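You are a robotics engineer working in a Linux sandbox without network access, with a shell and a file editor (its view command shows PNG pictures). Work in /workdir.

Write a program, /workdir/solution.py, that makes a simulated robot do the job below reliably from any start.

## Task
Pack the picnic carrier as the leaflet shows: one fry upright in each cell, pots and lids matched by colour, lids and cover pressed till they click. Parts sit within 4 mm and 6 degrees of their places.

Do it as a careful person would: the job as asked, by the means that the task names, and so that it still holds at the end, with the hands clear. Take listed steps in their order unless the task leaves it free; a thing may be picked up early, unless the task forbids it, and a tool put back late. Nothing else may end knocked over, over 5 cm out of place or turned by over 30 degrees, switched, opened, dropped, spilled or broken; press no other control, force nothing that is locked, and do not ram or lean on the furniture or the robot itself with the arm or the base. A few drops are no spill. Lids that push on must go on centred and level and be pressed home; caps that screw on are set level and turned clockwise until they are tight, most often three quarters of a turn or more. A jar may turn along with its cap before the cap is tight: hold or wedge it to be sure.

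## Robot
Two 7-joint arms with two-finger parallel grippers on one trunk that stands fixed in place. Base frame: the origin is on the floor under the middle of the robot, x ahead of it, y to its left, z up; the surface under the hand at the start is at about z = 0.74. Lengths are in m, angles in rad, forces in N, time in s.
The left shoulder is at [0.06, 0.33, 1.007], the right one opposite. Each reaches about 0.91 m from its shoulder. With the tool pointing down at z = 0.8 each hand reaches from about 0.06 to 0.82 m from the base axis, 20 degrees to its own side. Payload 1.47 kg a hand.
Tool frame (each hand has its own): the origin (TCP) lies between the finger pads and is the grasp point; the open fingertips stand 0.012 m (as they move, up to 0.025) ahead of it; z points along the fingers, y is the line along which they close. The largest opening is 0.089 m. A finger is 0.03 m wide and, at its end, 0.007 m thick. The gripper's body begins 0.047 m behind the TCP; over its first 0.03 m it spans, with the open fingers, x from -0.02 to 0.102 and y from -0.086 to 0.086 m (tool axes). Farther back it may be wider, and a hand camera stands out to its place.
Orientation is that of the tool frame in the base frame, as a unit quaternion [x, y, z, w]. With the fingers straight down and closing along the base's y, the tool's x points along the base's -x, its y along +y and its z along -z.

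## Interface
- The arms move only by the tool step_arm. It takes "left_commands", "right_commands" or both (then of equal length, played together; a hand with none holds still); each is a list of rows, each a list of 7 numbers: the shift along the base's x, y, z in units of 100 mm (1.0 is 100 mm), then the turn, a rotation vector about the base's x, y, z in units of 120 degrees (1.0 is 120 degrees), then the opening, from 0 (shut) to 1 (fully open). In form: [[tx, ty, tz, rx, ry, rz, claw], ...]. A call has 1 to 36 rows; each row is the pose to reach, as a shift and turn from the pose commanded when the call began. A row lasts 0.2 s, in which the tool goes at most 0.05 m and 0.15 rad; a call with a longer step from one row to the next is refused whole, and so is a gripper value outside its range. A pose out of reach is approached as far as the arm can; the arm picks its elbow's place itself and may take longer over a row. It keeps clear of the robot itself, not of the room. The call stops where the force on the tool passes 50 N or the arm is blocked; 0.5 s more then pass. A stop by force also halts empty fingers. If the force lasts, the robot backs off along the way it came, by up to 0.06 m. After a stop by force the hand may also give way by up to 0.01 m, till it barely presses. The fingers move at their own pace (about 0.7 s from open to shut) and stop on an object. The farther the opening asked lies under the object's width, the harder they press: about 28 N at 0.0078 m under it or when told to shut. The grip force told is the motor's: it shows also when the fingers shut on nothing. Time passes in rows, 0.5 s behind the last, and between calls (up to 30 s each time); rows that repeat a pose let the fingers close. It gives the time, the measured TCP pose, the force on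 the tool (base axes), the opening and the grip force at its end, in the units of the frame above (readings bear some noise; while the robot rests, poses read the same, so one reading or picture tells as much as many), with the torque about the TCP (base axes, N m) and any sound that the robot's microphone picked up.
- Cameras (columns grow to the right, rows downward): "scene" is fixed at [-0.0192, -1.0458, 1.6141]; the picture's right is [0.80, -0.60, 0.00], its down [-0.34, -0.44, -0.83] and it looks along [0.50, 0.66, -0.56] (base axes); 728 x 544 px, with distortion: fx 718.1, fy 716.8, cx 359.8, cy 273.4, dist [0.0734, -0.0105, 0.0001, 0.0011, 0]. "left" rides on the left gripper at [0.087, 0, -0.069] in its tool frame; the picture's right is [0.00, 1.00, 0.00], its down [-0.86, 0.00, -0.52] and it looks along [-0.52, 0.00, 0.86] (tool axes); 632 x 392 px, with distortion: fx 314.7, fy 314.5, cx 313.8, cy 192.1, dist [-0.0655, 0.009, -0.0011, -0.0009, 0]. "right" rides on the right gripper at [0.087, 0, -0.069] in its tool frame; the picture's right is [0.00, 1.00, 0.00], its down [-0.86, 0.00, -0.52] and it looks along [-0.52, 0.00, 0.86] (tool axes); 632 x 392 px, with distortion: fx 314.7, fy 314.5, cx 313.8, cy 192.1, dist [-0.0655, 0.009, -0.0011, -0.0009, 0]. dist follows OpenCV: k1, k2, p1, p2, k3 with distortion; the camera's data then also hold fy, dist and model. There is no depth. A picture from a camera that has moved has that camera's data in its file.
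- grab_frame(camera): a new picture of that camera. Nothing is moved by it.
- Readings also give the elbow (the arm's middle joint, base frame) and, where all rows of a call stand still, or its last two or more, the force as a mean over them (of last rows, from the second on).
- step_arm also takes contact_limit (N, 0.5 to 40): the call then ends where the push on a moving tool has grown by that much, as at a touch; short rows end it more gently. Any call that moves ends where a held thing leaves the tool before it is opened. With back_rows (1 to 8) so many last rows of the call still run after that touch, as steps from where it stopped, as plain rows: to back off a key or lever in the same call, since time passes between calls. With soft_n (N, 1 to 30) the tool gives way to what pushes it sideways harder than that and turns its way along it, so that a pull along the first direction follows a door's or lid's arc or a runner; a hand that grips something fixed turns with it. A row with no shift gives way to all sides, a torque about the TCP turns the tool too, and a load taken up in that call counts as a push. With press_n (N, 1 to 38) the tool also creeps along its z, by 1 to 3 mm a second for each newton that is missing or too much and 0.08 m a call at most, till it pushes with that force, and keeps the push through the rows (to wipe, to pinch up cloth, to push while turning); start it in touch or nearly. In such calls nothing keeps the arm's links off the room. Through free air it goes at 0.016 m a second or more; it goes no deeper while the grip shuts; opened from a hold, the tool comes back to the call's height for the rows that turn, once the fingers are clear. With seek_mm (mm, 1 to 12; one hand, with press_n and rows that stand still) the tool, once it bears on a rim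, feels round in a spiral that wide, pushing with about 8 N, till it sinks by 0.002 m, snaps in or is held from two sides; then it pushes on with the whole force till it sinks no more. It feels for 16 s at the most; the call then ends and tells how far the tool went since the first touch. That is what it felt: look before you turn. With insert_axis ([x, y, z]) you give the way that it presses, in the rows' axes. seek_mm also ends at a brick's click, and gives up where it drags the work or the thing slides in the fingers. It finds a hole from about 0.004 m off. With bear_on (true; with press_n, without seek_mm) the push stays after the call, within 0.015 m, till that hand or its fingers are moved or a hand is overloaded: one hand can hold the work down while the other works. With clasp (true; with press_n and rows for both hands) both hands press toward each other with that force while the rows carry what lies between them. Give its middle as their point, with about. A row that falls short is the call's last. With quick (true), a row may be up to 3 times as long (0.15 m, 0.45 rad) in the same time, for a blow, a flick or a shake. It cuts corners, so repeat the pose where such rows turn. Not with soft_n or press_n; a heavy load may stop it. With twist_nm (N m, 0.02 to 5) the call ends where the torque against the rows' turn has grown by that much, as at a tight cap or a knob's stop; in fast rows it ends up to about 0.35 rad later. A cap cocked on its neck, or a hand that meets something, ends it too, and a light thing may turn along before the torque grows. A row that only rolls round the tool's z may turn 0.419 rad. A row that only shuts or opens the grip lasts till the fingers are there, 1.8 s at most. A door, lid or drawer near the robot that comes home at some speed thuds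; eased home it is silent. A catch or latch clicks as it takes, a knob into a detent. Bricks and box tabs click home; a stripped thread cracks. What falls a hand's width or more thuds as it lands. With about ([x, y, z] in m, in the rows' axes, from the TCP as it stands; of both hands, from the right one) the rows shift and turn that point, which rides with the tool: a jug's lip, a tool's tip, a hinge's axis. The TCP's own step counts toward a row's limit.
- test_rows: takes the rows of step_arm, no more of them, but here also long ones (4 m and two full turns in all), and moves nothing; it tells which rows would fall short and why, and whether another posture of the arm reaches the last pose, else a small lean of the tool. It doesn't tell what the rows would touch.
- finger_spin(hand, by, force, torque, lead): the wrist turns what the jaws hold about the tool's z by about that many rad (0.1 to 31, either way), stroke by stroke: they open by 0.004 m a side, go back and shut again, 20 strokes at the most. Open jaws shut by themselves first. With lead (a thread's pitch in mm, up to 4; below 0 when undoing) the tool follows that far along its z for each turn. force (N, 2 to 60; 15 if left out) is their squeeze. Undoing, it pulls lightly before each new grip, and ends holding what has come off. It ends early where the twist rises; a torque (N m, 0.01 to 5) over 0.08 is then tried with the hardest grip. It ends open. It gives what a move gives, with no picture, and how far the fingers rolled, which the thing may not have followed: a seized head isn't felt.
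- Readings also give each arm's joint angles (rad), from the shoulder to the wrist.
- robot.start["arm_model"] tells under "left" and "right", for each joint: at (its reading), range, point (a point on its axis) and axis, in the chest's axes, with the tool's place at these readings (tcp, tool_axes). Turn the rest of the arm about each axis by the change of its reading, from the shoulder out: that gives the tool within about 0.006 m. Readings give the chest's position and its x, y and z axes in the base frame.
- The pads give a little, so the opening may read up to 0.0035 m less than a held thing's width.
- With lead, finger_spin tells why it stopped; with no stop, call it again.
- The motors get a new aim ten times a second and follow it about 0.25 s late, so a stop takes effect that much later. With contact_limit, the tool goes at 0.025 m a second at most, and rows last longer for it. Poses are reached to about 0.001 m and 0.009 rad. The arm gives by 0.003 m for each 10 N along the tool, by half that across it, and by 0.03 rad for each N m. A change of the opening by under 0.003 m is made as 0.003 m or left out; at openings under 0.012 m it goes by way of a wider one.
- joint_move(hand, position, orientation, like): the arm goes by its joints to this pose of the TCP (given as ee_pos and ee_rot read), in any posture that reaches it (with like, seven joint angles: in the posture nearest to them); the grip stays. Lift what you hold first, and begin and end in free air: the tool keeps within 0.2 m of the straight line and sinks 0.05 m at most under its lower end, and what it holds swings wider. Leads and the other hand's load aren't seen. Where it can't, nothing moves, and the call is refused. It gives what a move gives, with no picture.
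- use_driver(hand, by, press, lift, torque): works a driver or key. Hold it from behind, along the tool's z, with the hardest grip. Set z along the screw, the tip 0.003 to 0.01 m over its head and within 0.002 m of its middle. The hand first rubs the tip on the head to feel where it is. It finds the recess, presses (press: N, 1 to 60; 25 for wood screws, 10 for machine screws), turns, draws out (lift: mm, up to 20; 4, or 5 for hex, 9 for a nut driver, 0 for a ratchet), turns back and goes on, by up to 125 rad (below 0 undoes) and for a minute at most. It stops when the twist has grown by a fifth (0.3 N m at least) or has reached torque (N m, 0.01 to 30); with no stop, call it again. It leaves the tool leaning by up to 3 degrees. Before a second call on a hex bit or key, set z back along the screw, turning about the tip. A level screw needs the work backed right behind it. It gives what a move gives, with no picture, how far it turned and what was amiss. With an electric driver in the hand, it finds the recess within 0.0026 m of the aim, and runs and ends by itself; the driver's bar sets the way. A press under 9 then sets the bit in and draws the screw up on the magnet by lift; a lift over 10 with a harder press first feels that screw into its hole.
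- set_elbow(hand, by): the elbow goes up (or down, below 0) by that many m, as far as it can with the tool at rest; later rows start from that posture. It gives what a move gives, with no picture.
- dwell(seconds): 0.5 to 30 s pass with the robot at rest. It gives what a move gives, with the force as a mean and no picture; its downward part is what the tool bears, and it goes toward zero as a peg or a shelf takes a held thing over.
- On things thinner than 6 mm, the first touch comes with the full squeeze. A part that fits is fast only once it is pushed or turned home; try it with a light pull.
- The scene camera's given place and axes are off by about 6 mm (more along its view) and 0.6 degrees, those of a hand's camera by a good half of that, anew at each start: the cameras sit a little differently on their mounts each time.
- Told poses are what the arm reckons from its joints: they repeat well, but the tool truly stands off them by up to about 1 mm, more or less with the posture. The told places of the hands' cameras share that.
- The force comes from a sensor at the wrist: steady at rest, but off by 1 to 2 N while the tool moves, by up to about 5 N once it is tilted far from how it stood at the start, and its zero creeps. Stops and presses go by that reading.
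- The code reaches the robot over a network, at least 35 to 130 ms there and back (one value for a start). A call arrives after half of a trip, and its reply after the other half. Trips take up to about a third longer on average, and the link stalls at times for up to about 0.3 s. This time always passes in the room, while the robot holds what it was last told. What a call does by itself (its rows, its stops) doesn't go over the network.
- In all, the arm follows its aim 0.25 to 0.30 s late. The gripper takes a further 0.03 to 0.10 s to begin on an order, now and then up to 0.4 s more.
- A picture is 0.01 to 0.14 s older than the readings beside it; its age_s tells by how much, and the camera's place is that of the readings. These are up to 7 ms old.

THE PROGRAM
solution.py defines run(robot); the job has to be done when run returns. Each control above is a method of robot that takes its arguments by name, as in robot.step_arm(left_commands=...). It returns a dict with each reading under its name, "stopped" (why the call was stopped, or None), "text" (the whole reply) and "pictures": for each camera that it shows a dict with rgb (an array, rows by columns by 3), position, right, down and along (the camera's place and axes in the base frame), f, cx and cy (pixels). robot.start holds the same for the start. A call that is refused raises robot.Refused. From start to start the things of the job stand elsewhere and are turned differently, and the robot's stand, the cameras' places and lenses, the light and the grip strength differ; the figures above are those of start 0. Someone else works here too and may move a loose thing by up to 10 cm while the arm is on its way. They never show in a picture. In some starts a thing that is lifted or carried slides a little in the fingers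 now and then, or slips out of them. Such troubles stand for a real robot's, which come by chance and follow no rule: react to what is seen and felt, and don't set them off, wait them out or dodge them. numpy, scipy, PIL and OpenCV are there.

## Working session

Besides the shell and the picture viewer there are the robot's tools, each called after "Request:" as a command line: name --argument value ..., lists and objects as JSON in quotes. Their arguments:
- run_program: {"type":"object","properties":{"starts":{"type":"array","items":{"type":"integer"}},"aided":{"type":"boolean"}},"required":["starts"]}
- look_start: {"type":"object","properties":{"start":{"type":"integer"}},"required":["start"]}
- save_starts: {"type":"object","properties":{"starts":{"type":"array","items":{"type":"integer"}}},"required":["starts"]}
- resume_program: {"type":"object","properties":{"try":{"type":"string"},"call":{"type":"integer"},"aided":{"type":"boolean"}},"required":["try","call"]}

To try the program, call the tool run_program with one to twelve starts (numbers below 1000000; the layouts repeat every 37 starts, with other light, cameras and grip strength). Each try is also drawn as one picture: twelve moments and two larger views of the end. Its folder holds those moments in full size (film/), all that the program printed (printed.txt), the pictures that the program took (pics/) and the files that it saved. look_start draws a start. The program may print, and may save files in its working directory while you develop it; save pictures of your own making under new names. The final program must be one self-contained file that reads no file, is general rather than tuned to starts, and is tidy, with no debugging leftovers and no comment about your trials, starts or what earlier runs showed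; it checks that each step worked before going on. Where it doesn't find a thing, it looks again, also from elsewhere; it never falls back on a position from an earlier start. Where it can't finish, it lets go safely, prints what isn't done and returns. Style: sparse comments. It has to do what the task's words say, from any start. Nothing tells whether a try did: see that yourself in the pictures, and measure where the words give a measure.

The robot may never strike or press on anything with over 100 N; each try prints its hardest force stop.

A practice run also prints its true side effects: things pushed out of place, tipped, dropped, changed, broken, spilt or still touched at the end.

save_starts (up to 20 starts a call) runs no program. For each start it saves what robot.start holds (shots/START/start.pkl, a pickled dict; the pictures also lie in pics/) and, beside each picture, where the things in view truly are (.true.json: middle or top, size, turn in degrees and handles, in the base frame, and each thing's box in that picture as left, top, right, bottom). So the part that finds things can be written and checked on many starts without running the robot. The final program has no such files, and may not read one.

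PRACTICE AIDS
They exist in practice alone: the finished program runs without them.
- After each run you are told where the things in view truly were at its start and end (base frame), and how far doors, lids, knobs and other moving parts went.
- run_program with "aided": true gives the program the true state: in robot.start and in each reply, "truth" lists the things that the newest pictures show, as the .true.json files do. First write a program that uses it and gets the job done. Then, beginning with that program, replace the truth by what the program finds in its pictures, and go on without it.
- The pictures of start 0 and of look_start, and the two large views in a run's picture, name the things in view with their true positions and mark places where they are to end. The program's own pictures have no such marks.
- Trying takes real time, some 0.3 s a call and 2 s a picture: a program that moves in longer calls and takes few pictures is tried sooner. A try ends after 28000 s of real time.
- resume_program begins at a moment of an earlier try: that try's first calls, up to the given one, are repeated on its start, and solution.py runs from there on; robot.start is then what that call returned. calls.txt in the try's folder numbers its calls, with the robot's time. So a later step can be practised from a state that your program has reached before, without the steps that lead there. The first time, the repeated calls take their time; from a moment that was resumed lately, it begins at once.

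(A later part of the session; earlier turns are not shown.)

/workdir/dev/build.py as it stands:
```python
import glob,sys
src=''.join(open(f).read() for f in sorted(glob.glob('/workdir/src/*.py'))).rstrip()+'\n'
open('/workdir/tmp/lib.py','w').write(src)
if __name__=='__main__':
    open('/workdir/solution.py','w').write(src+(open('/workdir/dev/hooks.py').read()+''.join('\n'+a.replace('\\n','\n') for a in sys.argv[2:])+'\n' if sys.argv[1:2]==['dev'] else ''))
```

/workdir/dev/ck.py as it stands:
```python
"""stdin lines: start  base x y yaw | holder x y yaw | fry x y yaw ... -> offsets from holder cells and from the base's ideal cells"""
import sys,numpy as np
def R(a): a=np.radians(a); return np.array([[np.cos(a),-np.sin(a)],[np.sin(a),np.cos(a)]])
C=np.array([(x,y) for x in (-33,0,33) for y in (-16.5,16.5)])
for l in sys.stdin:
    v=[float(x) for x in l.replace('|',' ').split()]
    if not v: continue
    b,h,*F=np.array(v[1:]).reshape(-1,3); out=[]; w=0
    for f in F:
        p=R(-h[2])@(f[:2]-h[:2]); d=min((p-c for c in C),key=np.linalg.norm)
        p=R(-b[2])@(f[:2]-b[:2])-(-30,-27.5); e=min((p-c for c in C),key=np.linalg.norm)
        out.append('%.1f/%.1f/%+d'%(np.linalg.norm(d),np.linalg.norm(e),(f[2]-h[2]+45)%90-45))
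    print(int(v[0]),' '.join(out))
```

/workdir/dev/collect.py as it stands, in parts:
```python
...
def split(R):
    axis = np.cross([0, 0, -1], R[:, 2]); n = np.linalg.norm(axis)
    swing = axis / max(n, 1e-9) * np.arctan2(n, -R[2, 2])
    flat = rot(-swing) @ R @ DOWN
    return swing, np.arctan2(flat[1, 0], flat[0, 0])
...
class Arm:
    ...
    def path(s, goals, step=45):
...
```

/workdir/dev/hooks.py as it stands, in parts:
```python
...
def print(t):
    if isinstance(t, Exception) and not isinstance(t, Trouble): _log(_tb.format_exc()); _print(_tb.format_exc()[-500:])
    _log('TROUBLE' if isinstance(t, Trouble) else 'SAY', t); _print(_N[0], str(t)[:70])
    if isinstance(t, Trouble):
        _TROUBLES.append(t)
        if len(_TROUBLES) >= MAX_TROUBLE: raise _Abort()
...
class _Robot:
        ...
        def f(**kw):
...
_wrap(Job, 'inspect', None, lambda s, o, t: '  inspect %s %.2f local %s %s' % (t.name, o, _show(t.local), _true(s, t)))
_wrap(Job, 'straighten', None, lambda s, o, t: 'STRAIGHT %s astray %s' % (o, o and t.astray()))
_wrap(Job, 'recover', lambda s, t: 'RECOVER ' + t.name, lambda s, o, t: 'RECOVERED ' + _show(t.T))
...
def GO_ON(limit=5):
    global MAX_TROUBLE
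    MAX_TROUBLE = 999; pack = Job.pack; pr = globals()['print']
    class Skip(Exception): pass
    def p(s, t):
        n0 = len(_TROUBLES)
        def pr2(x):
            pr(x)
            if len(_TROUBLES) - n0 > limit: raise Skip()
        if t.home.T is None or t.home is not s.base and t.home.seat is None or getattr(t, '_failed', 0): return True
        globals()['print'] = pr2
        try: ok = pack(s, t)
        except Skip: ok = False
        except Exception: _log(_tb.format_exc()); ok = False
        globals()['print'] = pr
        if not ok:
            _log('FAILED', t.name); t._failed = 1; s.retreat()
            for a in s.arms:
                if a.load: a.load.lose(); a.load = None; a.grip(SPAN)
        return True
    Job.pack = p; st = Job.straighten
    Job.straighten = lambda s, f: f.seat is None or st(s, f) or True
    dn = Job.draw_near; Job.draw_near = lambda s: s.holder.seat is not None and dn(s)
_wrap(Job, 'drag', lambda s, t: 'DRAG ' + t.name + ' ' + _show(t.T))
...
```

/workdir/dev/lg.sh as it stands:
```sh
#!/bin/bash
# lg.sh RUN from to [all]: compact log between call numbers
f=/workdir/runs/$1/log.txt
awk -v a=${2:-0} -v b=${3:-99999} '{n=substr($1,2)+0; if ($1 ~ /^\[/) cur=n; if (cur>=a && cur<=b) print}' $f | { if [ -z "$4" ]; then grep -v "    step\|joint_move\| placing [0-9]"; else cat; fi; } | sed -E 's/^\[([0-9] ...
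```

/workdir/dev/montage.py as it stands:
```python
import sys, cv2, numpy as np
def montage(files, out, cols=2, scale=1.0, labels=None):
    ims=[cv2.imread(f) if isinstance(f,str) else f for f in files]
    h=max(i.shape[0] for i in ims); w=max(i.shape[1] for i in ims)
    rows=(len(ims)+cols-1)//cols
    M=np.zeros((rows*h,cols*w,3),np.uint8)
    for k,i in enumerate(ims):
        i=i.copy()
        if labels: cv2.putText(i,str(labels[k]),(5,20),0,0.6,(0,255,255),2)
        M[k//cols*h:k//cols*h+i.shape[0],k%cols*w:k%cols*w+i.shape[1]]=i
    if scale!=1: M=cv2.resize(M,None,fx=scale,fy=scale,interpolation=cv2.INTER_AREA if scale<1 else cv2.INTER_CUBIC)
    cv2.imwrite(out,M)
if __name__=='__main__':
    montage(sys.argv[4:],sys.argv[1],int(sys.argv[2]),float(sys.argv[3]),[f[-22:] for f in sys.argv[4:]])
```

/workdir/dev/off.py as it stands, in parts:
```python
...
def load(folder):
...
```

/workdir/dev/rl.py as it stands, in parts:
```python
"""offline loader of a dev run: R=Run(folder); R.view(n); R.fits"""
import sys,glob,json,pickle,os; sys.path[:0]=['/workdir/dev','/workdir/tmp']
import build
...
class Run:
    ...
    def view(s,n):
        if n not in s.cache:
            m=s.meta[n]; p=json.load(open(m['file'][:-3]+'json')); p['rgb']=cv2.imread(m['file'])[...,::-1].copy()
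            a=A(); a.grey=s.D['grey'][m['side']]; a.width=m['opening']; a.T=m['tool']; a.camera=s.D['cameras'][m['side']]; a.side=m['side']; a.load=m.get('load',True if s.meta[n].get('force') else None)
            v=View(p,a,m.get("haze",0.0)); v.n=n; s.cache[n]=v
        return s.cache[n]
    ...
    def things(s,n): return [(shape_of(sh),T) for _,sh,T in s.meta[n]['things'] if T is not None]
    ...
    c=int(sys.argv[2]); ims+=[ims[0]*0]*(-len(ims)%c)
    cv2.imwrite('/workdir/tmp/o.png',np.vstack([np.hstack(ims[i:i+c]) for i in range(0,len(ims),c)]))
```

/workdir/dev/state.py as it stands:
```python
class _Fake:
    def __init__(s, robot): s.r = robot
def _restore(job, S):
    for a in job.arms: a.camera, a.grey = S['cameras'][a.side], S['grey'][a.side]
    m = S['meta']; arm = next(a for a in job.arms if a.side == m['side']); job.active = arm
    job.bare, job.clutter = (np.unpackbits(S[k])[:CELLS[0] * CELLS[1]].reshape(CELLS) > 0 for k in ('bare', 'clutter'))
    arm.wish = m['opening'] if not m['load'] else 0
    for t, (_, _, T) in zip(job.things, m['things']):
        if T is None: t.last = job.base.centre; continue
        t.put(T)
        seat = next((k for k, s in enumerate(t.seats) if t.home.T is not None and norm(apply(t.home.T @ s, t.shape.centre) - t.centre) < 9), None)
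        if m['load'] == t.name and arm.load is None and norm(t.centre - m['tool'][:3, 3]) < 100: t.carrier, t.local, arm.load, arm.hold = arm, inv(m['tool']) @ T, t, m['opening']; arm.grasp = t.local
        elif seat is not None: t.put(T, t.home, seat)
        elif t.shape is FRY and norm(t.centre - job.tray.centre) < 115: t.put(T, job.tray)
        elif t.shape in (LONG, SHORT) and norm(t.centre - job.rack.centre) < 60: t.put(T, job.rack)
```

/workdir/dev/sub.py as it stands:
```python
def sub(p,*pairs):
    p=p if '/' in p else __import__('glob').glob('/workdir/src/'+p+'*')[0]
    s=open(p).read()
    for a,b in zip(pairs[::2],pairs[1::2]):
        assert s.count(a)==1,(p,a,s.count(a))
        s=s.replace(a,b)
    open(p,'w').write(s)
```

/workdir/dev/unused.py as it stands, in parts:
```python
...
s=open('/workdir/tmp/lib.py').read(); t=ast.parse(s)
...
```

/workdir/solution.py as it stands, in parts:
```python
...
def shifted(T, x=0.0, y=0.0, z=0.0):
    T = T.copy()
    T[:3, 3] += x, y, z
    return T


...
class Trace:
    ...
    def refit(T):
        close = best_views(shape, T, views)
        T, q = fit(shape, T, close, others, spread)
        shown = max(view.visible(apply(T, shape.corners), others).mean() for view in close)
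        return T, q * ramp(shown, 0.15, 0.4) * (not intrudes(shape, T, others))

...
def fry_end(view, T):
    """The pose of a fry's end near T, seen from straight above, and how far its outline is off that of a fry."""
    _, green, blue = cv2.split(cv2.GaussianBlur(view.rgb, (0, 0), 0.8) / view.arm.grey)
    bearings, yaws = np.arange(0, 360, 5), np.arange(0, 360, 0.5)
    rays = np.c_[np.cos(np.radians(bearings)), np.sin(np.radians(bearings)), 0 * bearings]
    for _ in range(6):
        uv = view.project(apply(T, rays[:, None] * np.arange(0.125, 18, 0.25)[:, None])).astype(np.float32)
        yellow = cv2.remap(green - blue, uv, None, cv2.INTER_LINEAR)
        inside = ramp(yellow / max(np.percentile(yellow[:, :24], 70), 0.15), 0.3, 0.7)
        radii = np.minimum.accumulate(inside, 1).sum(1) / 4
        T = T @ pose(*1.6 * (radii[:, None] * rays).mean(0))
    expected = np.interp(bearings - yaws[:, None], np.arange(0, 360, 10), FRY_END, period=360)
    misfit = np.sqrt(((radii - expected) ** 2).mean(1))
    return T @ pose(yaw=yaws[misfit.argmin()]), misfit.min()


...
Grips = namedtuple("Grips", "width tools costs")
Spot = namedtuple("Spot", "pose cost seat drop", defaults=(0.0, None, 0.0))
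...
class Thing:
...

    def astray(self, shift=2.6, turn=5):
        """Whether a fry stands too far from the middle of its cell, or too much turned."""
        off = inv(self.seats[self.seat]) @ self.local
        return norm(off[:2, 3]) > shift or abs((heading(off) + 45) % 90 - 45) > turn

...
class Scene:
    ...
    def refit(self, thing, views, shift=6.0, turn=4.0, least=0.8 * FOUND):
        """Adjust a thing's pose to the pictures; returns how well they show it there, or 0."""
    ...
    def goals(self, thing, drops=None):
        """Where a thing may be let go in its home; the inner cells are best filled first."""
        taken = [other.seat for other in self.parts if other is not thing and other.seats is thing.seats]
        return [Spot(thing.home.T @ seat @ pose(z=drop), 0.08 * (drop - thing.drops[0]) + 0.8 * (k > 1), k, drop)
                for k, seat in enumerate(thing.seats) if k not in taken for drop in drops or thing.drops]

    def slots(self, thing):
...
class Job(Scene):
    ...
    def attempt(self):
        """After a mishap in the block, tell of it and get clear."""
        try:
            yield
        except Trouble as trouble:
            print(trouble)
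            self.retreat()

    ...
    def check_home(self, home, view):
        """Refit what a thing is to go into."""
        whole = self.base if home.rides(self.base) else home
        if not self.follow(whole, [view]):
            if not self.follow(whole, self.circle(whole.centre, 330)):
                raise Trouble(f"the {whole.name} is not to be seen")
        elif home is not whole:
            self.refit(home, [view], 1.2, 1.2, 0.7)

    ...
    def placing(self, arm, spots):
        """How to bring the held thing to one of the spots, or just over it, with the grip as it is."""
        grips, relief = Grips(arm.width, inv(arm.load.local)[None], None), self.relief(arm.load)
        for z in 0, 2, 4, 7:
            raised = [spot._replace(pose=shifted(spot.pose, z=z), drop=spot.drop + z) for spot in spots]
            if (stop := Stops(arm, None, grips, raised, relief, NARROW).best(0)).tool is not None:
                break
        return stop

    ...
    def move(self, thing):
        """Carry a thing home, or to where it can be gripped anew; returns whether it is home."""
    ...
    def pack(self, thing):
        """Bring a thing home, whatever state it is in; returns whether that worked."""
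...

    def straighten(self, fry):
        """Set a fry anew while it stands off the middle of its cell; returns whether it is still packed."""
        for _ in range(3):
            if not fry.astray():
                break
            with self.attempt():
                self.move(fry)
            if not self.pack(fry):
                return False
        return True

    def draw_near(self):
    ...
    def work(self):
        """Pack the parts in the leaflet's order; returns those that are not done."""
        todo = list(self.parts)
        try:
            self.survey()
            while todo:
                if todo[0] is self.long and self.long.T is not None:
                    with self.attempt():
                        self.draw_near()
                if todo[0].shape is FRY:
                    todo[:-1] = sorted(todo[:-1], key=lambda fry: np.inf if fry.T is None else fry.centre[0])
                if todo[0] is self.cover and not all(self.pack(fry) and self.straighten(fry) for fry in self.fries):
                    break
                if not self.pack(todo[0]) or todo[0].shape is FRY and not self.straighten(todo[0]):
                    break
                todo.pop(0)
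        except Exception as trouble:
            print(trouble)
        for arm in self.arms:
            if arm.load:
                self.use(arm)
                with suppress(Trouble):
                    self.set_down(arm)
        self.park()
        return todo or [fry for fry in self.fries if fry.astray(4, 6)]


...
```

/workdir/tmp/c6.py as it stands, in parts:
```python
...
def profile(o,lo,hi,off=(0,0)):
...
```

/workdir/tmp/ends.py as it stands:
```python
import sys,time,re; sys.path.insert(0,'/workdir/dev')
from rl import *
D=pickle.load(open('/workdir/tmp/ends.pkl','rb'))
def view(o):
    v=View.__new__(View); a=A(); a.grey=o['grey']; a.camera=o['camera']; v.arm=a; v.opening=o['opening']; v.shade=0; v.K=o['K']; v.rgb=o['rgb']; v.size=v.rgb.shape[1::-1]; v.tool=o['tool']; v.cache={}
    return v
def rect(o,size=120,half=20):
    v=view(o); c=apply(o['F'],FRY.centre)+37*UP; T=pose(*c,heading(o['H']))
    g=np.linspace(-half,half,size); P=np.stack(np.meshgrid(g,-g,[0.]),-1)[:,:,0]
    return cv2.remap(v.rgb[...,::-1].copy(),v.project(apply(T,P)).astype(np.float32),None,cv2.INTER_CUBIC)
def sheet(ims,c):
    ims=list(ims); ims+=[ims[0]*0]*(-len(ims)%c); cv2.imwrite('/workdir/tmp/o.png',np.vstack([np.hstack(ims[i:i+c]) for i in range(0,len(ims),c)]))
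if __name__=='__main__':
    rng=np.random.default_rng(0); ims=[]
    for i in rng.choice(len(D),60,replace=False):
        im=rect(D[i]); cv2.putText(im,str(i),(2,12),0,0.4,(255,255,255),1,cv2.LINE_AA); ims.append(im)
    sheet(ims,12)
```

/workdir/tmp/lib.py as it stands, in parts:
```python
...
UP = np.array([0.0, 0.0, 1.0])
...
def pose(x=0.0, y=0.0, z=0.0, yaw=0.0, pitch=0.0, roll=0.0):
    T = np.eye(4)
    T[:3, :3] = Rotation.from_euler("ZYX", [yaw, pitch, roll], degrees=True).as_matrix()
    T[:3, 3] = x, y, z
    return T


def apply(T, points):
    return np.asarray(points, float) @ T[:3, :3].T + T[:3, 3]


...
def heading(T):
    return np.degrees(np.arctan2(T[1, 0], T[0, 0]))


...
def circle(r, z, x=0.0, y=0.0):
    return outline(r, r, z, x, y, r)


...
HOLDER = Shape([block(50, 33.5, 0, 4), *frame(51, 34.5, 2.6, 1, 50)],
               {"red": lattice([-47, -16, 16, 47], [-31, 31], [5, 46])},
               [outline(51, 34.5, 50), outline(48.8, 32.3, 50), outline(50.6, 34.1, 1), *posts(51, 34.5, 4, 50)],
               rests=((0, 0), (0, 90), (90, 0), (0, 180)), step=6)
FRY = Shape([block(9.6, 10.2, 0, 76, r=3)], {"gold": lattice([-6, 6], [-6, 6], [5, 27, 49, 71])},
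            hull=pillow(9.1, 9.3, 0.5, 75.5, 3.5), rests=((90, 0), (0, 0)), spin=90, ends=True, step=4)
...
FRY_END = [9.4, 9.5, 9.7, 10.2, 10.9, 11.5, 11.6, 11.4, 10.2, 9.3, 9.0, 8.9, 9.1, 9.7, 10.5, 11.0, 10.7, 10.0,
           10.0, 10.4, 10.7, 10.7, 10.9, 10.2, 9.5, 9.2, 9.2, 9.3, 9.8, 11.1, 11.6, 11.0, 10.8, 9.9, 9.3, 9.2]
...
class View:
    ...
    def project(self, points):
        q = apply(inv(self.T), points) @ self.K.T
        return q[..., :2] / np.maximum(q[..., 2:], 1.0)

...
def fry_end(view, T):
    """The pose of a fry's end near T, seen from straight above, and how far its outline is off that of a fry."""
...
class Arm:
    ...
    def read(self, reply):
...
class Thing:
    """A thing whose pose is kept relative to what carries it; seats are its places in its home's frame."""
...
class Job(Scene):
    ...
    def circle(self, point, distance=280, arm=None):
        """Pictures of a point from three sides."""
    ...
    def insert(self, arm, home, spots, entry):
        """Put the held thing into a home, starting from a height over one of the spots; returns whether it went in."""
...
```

```bash
cd /workdir && bash dev/lg.sh 036_start256 470 570 | grep -v -E "refit (BASE|HOLDER|TRAY|RACK)|descend|search" | cut -c1-165 | head -60; cat > tmp/c16.py <<'E'
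import sys; sys.path.insert(0,'/workdir/dev')
from rl import *
import re
R=Run(sys.argv[1]); ims=[]
for n in map(int,sys.argv[2:]):
    n=min(R.meta,key=lambda m:abs(m-n)); v=R.view(n); th=R.things(n); H=next(T for s,T in th if s is HOLDER); c=min((apply(T,FRY.centre) for s,T in th if s is FRY),key=lambda c:norm(c[:2]-v.T[:2,3]))
    T=pose(*c+37*UP,heading(H)); g=np.linspace(-22,22,220); P=np.stack(np.meshgrid(g,-g,[0.]),-1)[:,:,0]
    im=cv2.remap(v.rgb[...,::-1].copy(),v.project(apply(T,P)).astype(np.float32),None,cv2.INTER_CUBIC); E,m=fry_end(v,T); a=np.radians(np.arange(0,360,10))
    for p in apply(inv(T)@E,np.c_[np.cos(a),np.sin(a),0*a]*np.array(FRY_END)[:,None]): cv2.circle(im,(int(110+5*p[0]),int(110-5*p[1])),1,(255,0,255),-1)
    cv2.putText(im,'%d %.1f %.2f'%(n,(heading(E)-heading(H)+45)%90-45,m),(2,14),0,0.5,(255,255,255),1,cv2.LINE_AA); ims.append(im)
cv2.imwrite('/workdir/tmp/o.png',np.hstack(ims))
E
python tmp/c16.py 036_start256 507 525 546 566 468
```

```text
472 refit FRY q 0.67 d [-0.6 0.1 0] 
472 plan left cost 11.6 w 19 pick[4.0 lean 60 bear -12 slack 328 open 34] place[4.3 lean -30 bear 98 slack 124 open 24 seat 2 drop 8]
476 took w 20.0 q [-1.4 1.3 1.1 2.5 0.1 -1 -1.2]
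481 grip FRY q 0.61 d [0.7 -0.9 1.2] r [1.3 0 -0.7] 
484 grip FRY q 0.59 d [0 -0.9 -0.1] r [1.3 0 -0.8] 
486 insert True
490 end misfit 0.31 d [0.3 -2.1]
490 inspect fry 1.00 local (-33.8 -14.6 4.0 yaw 90.7 tilt 0.0) 
490 PACKED fry True
490 STRAIGHT True astray False
490 PACK fry (608.2 72.6 750.0 yaw -105.0 tilt 0.0)
492 end misfit 0.29 d [0 -0]
492 inspect fry 1.00 local (-33.8 -14.5 4.0 yaw 90.2 tilt 0.0) 
492 PACKED fry True
492 STRAIGHT True astray False
492 PACK fry (537.2 61.4 750.0 yaw -14.0 tilt 0.0)
495 end misfit 0.45 d [0.1 0]
495 inspect fry 1.00 local (31.4 15.5 4.0 yaw 179.3 tilt 0.0) 
495 PACKED fry True
495 STRAIGHT True astray False
495 PACK fry (543.6 90.1 749.9 yaw -104.6 tilt 0.0)
498 end misfit 0.34 d [0 -0.1]
498 inspect fry 1.00 local (33.0 -14.0 4.0 yaw 91.2 tilt 0.0) 
498 PACKED fry True
498 STRAIGHT True astray False
498 PACK fry (599.7 43.1 750.0 yaw 74.6 tilt 0.0)
501 end misfit 0.23 d [0 -0.1]
501 inspect fry 1.00 local (-34.0 16.3 4.0 yaw -88.8 tilt 0.0) 
501 PACKED fry True
501 STRAIGHT True astray False
501 PACK fry (569.1 53.1 749.9 yaw 72.6 tilt 0.0)
504 end misfit 0.46 d [0.3 -0.1]
504 inspect fry 1.00 local (-1.9 14.5 4.0 yaw -92.7 tilt 0.0) 
504 PACKED fry True
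504 plan left cost 6.6 w 19 pick[2.6 lean -0 bear 10 slack 138 open 24] place[0.6 lean 0 bear 13 slack 139 open 28 seat 1 drop 0]
507 end misfit 0.48 d [0 -0]
507 plan left cost 6.6 w 19 pick[2.6 lean -0 bear 10 slack 138 open 24] place[0.6 lean -0 bear 13 slack 139 open 28 seat 1 drop 0]
511 took w 18.4 q [0.3 0.5 0.3 1.7 -0.2 0.9 0.3]
516 grip FRY q 0.63 d [0 0.1 -0.8] 
519 grip FRY q 0.64 d [0 0.1 -0.6] 
521 insert True
521 PACK fry (567.3 51.8 750.0 yaw 74.2 tilt 0.0)
525 end misfit 0.44 d [-0.2 -0.4]
525 inspect fry 1.00 local (0.0 17.0 4.0 yaw -95.3 tilt 0.0) 
525 PACKED fry True
525 plan left cost 5.6 w 19 pick[1.6 lean -0 bear 8 slack 139 open 28] place[0.6 lean -0 bear 13 slack 139 open 28 seat 1 drop 0]
528 end misfit 0.44 d [0 -0]
528 plan left cost 5.6 w 19 pick[1.6 lean -0 bear 8 slack 139 open 28] place[0.6 lean -0 bear 13 slack 139 open 28 seat 1 drop 0]
532 took w 18.4 q [0.2 0.5 0.3 1.7 -0.2 0.9 0.3]
537 grip FRY q 0.64 d [0 0.1 -0.7] r [-0.3 0 0] 
540 grip FRY q 0.59 d [0 0.1 -1] 
542 insert True
542 PACK fry (567.2 51.6 750.0 yaw 74.2 tilt 0.0)
546 end misfit 0.45 d [-0.3 0.1]
546 inspect fry 1.00 local (0.3 16.5 4.0 yaw -94.8 tilt 0.0) 
546 PACKED fry True
546 STRAIGHT True astray False
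546 PACK fry (577.8 84.7 750.0 yaw -17.4 tilt 0.0)
549 end misfit 0.45 d [2 -0.5]
549 inspect fry 1.00 local (-3.4 -18.3 4.0 yaw 179.6 tilt 0.0) 
```

View /workdir/tmp/o.png

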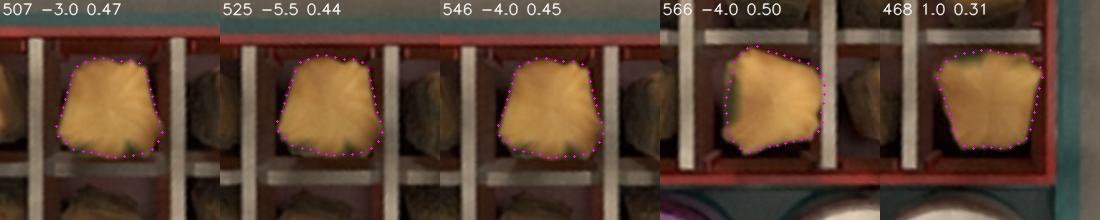

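```bash
cd /workdir && cat > tmp/c17.py <<'E'
import sys; sys.path.insert(0,'/workdir/tmp')
from c6 import *
import re
# labelled ends: (radii in the frame of the true yaw mod 90, run)
L=[]
for o in D:
    if o['truth'] is None or 3<o['truth']['tilt']<177: continue
    o=dict(o,H=pose(yaw=o['truth']['yaw'])); L.append((profile(o,0.3,0.7)[0],o['truth']['tilt']>90,o['run']))
for l in open('/workdir/tmp/t036.txt'):
    v=[float(x) for x in l.split()]; b,h,*F=np.array(v[1:]).reshape(-1,3); R=Run('036_start%d'%v[0])
    log=open(R.folder+'/log.txt').read(); ns=[int(x) for x in re.findall(r'\[(\d+) \d+s\]   inspect fry 1.00',log)]; seen=[]
    for n in ns[::-1]:
        vw=R.view(n); th=R.things(n); B=th[0][1]; T=min((T for s,T in th if s is FRY),key=lambda T:norm(T[:2,3]-vw.T[:2,3])); c=apply(T,FRY.centre)
        k=int(np.argmin([norm(f[:2]-b[:2]-c[:2]+B[:2,3]) for f in F]))
        if k in seen or norm(F[k][:2]-b[:2]-c[:2]+B[:2,3])>8: continue
        seen.append(k); o=dict(grey=vw.arm.grey,camera=vw.arm.camera,opening=vw.opening,K=vw.K,rgb=vw.rgb,tool=vw.tool,F=pose(*c-38*UP),H=pose(yaw=F[k][2]+heading(B)-b[2]))
        L.append((profile(o,0.3,0.7)[0],None,int(v[0])))
pickle.dump(L,open('/workdir/tmp/lab.pkl','wb'))
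E
python tmp/c17.py; cat > tmp/c18.py <<'E'
import pickle,numpy as np,sys; sys.path.insert(0,'/workdir/tmp')
from lib import FRY_END
L=pickle.load(open('/workdir/tmp/lab.pkl','rb')); B=np.arange(0,360,5); Y=np.arange(0,360,0.5)
def est(p,tms):
    W=np.vstack([np.interp(B-Y[:,None],np.arange(0,360,360/len(t)),t,period=360) for t in tms]); m=np.sqrt(((p-W)**2).mean(1)); i=m.argmin(); return Y[i%len(Y)],m[i],i//len(Y)
r=np.array([est(p,[FRY_END]) for p,_,_ in L]); q=(r[:,0]/90).round()%4; e=(r[:,0]+45)%90-45; P=np.array([p for p,_,_ in L])
for k in range(4):
    if (q==k).any(): print(k,(q==k).sum(),e[q==k].mean().round(2),e[q==k].std().round(2))
fl=q==1; print([(L[i][2],float(e[i])) for i in np.nonzero(fl)[0]])
al=np.array([np.roll(p,-18*int(k)) for p,k in zip(P,q)]); t1=al[~fl].mean(0)[::2].round(1); t2=al[fl].mean(0)[::2].round(1)
for tms in ([t1],[t1,t2],[t1,np.roll(t1[::-1],1)]):
    r=np.array([est(p,tms) for p in P]); e=(r[:,0]+45)%90-45
    print('up %.2f %.2f %.1f | flip %.2f %.2f %.1f'%(e[~fl].mean(),e[~fl].std(),abs(e[~fl]).max(),e[fl].mean(),e[fl].std(),abs(e[fl]).max()),'picked 2nd',r[~fl,2].mean().round(2),r[fl,2].mean().round(2))
print(t1.tolist()); print(t2.tolist())
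E
python tmp/c18.py
```

```text
1 20 -1.38 1.32
3 209 -0.07 0.95
[('023_start24', -1.5), ('023_start24', 1.5), ('023_start24', -1.0), ('023_start24', -1.5), ('023_start32', -0.5), ('023_start32', 1.0), ('023_start35', -0.5), ('023_start35', -4.0), ('023_start35', -3.0), ('023_start35', -0.5), ('023_start35', -3.5), ('023_start35', -1.0), (245, -2.0), (256, -1.0), (256, -3.0), (256, -1.5), (257, -1.5), (257, -0.5), (257, -2.0), (225, -1.5)]
up -0.03 0.98 3.0 | flip -1.30 1.43 4.0 picked 2nd 0.0 0.0
up 0.17 1.42 6.5 | flip -0.30 1.31 4.0 picked 2nd 0.08 0.85
up 0.34 1.53 5.5 | flip -1.05 1.32 4.0 picked 2nd 0.18 0.55
[9.399999618530273, 9.600000381469727, 9.800000190734863, 10.300000190734863, 10.800000190734863, 11.600000381469727, 11.600000381469727, 11.399999618530273, 10.199999809265137, 9.199999809265137, 9.0, 8.899999618530273, 9.0, 9.699999809265137, 10.5, 11.100000381469727, 10.800000190734863, 10.0, 10.0, 10.399999618530273, 10.699999809265137, 10.699999809265137, 11.0, 10.199999809265137, 9.600000381469727, 9.199999809265137, 9.199999809265137, 9.300000190734863, 9.800000190734863, 11.100000381469727, 11.699999809265137, 11.100000381469727, 10.800000190734863, 9.800000190734863, 9.199999809265137, 9.199999809265137]
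[8.800000190734863, 8.899999618530273, 9.100000381469727, 9.899999618530273, 11.199999809265137, 11.300000190734863, 11.100000381469727, 11.0, 10.100000381469727, 9.399999618530273, 9.0, 8.899999618530273, 9.199999809265137, 9.899999618530273, 10.399999618530273, 10.300000190734863, 10.100000381469727, 9.699999809265137, 10.199999809265137, 10.600000381469727, 10.600000381469727, 10.600000381469727, 10.300000190734863, 9.699999809265137, 9.100000381469727, 8.800000190734863, 8.899999618530273, 9.300000190734863, 10.0, 11.100000381469727, 11.300000190734863, 11.100000381469727, 10.899999618530273, 10.100000381469727, 9.300000190734863, 8.899999618530273]
```

```bash
cd /workdir && python - <<'E'
import sys,re; sys.path.insert(0,'dev')
from sub import sub
sub('20','return T @ pose(yaw=yaws[misfit.argmin()]), misfit.min()','return T @ pose(yaw=yaws[misfit.argmin()]) @ pose(x=-0.3), misfit.min()')
sub('50','''    def astray(self, shift=2.6, turn=5):
        """Whether a fry stands too far from the middle of its cell, or too much turned."""
        off = inv(self.seats[self.seat]) @ self.local
''','''    def place(self, seat):
        """Where it belongs in its home; a fry makes up for half of the holder's play in the base."""
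        if self.shape is not FRY:
            return self.seats[seat]
        return shifted(self.seats[seat], *apply(inv(self.home.local), self.home.seats[0][:3, 3])[:2] / 2)

    def astray(self, shift=2.4, turn=4.5):
        """Whether a fry stands too far from its place, or too much turned."""
        off = inv(self.place(self.seat)) @ self.local
''',
'''        return [Spot(thing.home.T @ seat @ pose(z=drop), 0.08 * (drop - thing.drops[0]) + 0.8 * (k > 1), k, drop)
                for k, seat in enumerate(thing.seats) if k not in taken for drop in drops or thing.drops]
''','''        places = {k: thing.home.T @ thing.place(k) for k in range(len(thing.seats)) if k not in taken}
        return [Spot(shifted(T, z=drop), 0.08 * (drop - thing.drops[0]) + 0.8 * (k > 1), k, drop)
                for k, T in places.items() for drop in drops or thing.drops]
''')
sub('60','self.refit(home, [view], 1.2, 1.2, 0.7)','self.refit(home, [view], 2.8, 1.2, 0.7)',
'''        grips, relief = Grips(arm.width, inv(arm.load.local)[None], None), self.relief(arm.load)
''','''        held = arm.load.local
        if arm.load.shape is FRY:
            # Let go from a slanting hand, a fry lands a little farther along the fingers.
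            held = shifted(held, *1.9 * (UP - held[:3, 2] * held[2, 2]))
        grips, relief = Grips(arm.width, inv(held)[None], None), self.relief(arm.load)
''',
'''    def straighten(self, fry):
        """Set a fry anew while it stands off the middle of its cell; returns whether it is still packed."""
        for _ in range(3):
            if not fry.astray():
                break
            with self.attempt():
                self.move(fry)
            if not self.pack(fry):
                return False
        return True
''','''    def straighten(self, fries):
        """Pack fries, and set anew those that stand off their places; returns whether all are packed."""
        for _ in range(3):
            if not all(self.pack(fry) for fry in fries):
                return False
            if not (astray := [fry for fry in fries if fry.astray()]):
                break
            for fry in astray:
                with self.attempt():
                    self.move(fry)
                if not self.pack(fry):
                    return False
        return True
''',
'''                if todo[0] is self.cover and not all(self.pack(fry) and self.straighten(fry) for fry in self.fries):
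                    break
                if not self.pack(todo[0]) or todo[0].shape is FRY and not self.straighten(todo[0]):
                    break
''','''                if todo[0] is self.cover and not self.straighten(self.fries):
                    break
                if not (self.straighten(todo[:1]) if todo[0].shape is FRY else self.pack(todo[0])):
                    break
''')
sub('/workdir/dev/hooks.py',"'STRAIGHT %s astray %s' % (o, o and t.astray())","'STRAIGHT %s astray %s' % (o, o and [f.seat is not None and bool(f.astray()) for f in t])",
"    Job.straighten = lambda s, f: f.seat is None or st(s, f) or True\n","    Job.straighten = lambda s, fs: all(s.pack(f) for f in fs if f.seat is None) and st(s, [f for f in fs if f.seat is not None]) or True\n")
E
python dev/build.py; awk 'length>120' solution.py; python dev/unused.py; cat dev/unused.py | head -20; grep -n "TROUBLE" runs/036*/log.txt | cut -c1-120
```

```text
unused def run
import ast,re,collections
s=open('/workdir/tmp/lib.py').read(); t=ast.parse(s)
words=collections.Counter(re.findall(r'[A-Za-z_]\w*',s))
for n in ast.walk(t):
    if isinstance(n,(ast.FunctionDef,ast.ClassDef)) and words[n.name]<2: print('unused def',n.name)
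    if isinstance(n,(ast.Import,ast.ImportFrom)):
        for a in n.names:
            if words[a.asname or a.name]<2: print('unused import',a.name)
    if isinstance(n,ast.Attribute) and isinstance(n.ctx,ast.Store) and words[n.attr]<2: print('unused attr',n.attr)
    if isinstance(n,ast.FunctionDef):
        st={x.id for x in ast.walk(n) if isinstance(x,ast.Name) and isinstance(x.ctx,ast.Store)}|{a.arg for a in n.args.args}
        ld={x.id for x in ast.walk(n) if isinstance(x,ast.Name) and isinstance(x.ctx,ast.Load)}
        if st-ld-{'_','self'}: print(n.name,st-ld-{'_','self'})
for n in t.body:
    if isinstance(n,ast.Assign):
        for x in ast.walk(n):
            if isinstance(x,ast.Name) and isinstance(x.ctx,ast.Store) and words[x.id]<2: print('unused const',x.id)
runs/036_start225/log.txt:232:[178 419s] TROUBLE the grip on the yellow lid missed
runs/036_start226/log.txt:71:[79 221s] TROUBLE the grip on the white pot missed
runs/036_start240/log.txt:273:[208 513s] TROUBLE the grip on the shaker missed
runs/036_start243/log.txt:675:[474 1091s] TROUBLE the fry left the fingers
runs/036_start243/log.txt:733:[514 1207s] TROUBLE the fry is not where it was
runs/036_start245/log.txt:298:[223 589s] TROUBLE the ice pack left the fingers
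runs/036_start252/log.txt:790:[540 1407s] TROUBLE the grip on the cover missed
runs/036_start254/log.txt:75:[80 218s] TROUBLE the white pot left the fingers
runs/036_start254/log.txt:585:[423 1135s] TROUBLE the fry left the fingers
runs/036_start256/log.txt:332:[246 641s] TROUBLE the holder left the fingers
```

```bash
cd /workdir && for x in "225 yellow" "226 white" "240 shaker" "252 cover"; do set -- $x; grep -E "PACK $2|RECOVERED|TROUBLE" runs/036_start$1/log.txt | grep -B1 -A1 TROUBLE | cut -c1-100; done; bash dev/lg.sh 036_start243 468 545 | grep -v -E "refit (BASE|HOLDER|TRAY|RACK)|descend" | cut -c1-165 | head -50
```

```text
[169 402s] PACK yellow lid (447.6 -321.7 740.0 yaw -0.2 tilt 0.0)
[178 419s] TROUBLE the grip on the yellow lid missed
[189 442s] RECOVERED (454.1 -224.6 740.0 yaw -0.3 tilt 0.0) 20.9s
[67 192s] PACK white pot (582.8 -273.8 740.2 yaw -0.2 tilt 0.0)
[79 221s] TROUBLE the grip on the white pot missed
[90 242s] RECOVERED (592.9 -363.4 740.1 yaw 0.5 tilt 0.0) 19.4s
[199 500s] PACK shaker (546.0 -148.6 740.1 yaw 0.0 tilt 0.0)
[208 513s] TROUBLE the grip on the shaker missed
[219 538s] RECOVERED (562.6 -224.2 739.9 yaw 0.0 tilt 0.0) 23.6s
[529 1384s] PACK cover (679.4 -304.3 740.0 yaw 90.1 tilt 0.0)
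[540 1407s] TROUBLE the grip on the cover missed
[551 1469s] RECOVERED (647.5 -229.8 740.2 yaw 87.9 tilt 0.0) 60.7s
469 grip FRY q 0.30 d [-0.3 -1.7 -0.5] r [2.7 0 -1.6] 
472 insert False
474 TROUBLE the fry left the fingers
475 RECOVER fry
487 search FRY 3 6 q 0.67 (441.8 -262.7 749.4 yaw 53.7 tilt 90.0)
487 search FRY 3 6 q 0.71 (440.9 -262.3 746.7 yaw 113.1 tilt 87.3)
487 search FRY 3 6 q 0.43 (445.4 -269.2 766.1 yaw 167.0 tilt 95.2)
487 search FRY 3 6 q 0.20 (458.8 -253.1 773.8 yaw 39.1 tilt 74.1)
487 search FRY 3 6 q 0.13 (459.8 -273.0 807.7 yaw -125.5 tilt 97.1)
487 search FRY 3 6 q 0.07 (463.6 -276.7 822.8 yaw 99.3 tilt 88.4)
487 RECOVERED (441.8 -262.7 749.4 yaw 53.7 tilt 90.0)
487 plan right cost 9.9 w 19 pick[1.3 lean -30 bear 37 slack 168 open 34] place[5.5 lean 60 bear 70 slack 142 open 28 seat 4 drop 4]
491 refit FRY q 0.59 d [0.2 0.2 0] 
491 refit FRY q 0.59 d [0 0 0] 
491 plan right cost 9.2 w 19 pick[1.0 lean -30 bear 37 slack 168 open 34] place[5.2 lean 60 bear 70 slack 142 open 28 seat 4 drop 4]
495 took w 19.6 q [0.4 0.6 0 1.9 -0.3 1.2 -0.4]
499 grip FRY q 0.43 d [-2.1 0.6 1.1] r [-0.6 0 -1.1] 
502 grip FRY q 0.45 d [-1.6 0.6 0.8] r [-0.6 0 -1.1] 
504 insert True
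508 end misfit 0.29 d [-2.1 0.5]
508 inspect fry 1.00 local (32.4 -18.6 4.0 yaw 178.0 tilt 0.0) 
508 PACKED fry True
508 STRAIGHT True astray False
508 PACK fry (709.1 381.9 762.1 yaw 105.7 tilt 90.0)
508 plan left cost 14.2 w 19 pick[5.6 lean 60 bear -1 slack 223 open 28] place[4.9 lean -30 bear -143 slack 124 open 28 seat 5 drop 8]
514 refit FRY q 0.00 d [6.9 -9.5 0] r [0 0 -0.3] 
514 TROUBLE the fry is not where it was
515 RECOVER fry
525 search FRY 3 6 q 0.34 (777.4 365.0 749.8 yaw -179.1 tilt 90.0)
525 search FRY 3 6 q 0.73 (779.1 356.9 763.9 yaw 52.6 tilt 90.9)
525 search FRY 3 6 q 0.74 (779.0 356.8 764.1 yaw -64.2 tilt 90.8)
525 search FRY 3 6 q 0.32 (779.2 359.4 784.8 yaw -89.8 tilt 90.2)
525 search FRY 3 6 q 0.14 (690.6 217.9 807.0 yaw -79.3 tilt 96.7)
525 search FRY 3 6 q 0.20 (627.1 474.7 824.0 yaw 137.4 tilt 89.2)
525 RECOVERED (779.1 356.9 763.9 yaw 52.6 tilt 90.9)
525 plan left cost 8.5 w 19 pick[4.4 lean 61 bear -4 slack 219 open 34] place[1.6 lean -30 bear -84 slack 25 open 28 seat None drop 0.0] PARK (500.0 -180.0 740.0 yaw
526 test: left hand would fall short: row 23, 24, 25, 26, 27, 28, 29 (row 23: joint 7 at its end (1 is at the shoulder); short by 0.01 m and 1.414 rad; another postu
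527 plan left cost 2.0 w 19 pick[0.3 lean 1 bear -3 slack 47 open 34] place[0.2 lean -0 bear 4 slack 51 open 28 seat None drop 0.0] PARK (526.9 -206.9 749.6 yaw 135.
541 refit FRY q 0.68 d [-0.8 -0.1 0.1] r [0.8 0 0.2] 
541 refit FRY q 0.68 d [-0.1 0 0] r [1.1 0 -0.1] 
541 plan left cost 1.5 w 19 pick[0.0 lean 1 bear -3 slack 48 open 34] place[0.0 lean -0 bear 4 slack 51 open 28 seat None drop 0.0] PARK (526.9 -206.9 749.6 yaw 135.
545 took w 17.8 q [-0.2 1 0.2 1.2 -0.2 1 0]
```

```bash
cd /workdir
python dev/build.py dev 'INJECT={"":0.3}; GO_ON(4)'
```

```text
(no output)
```

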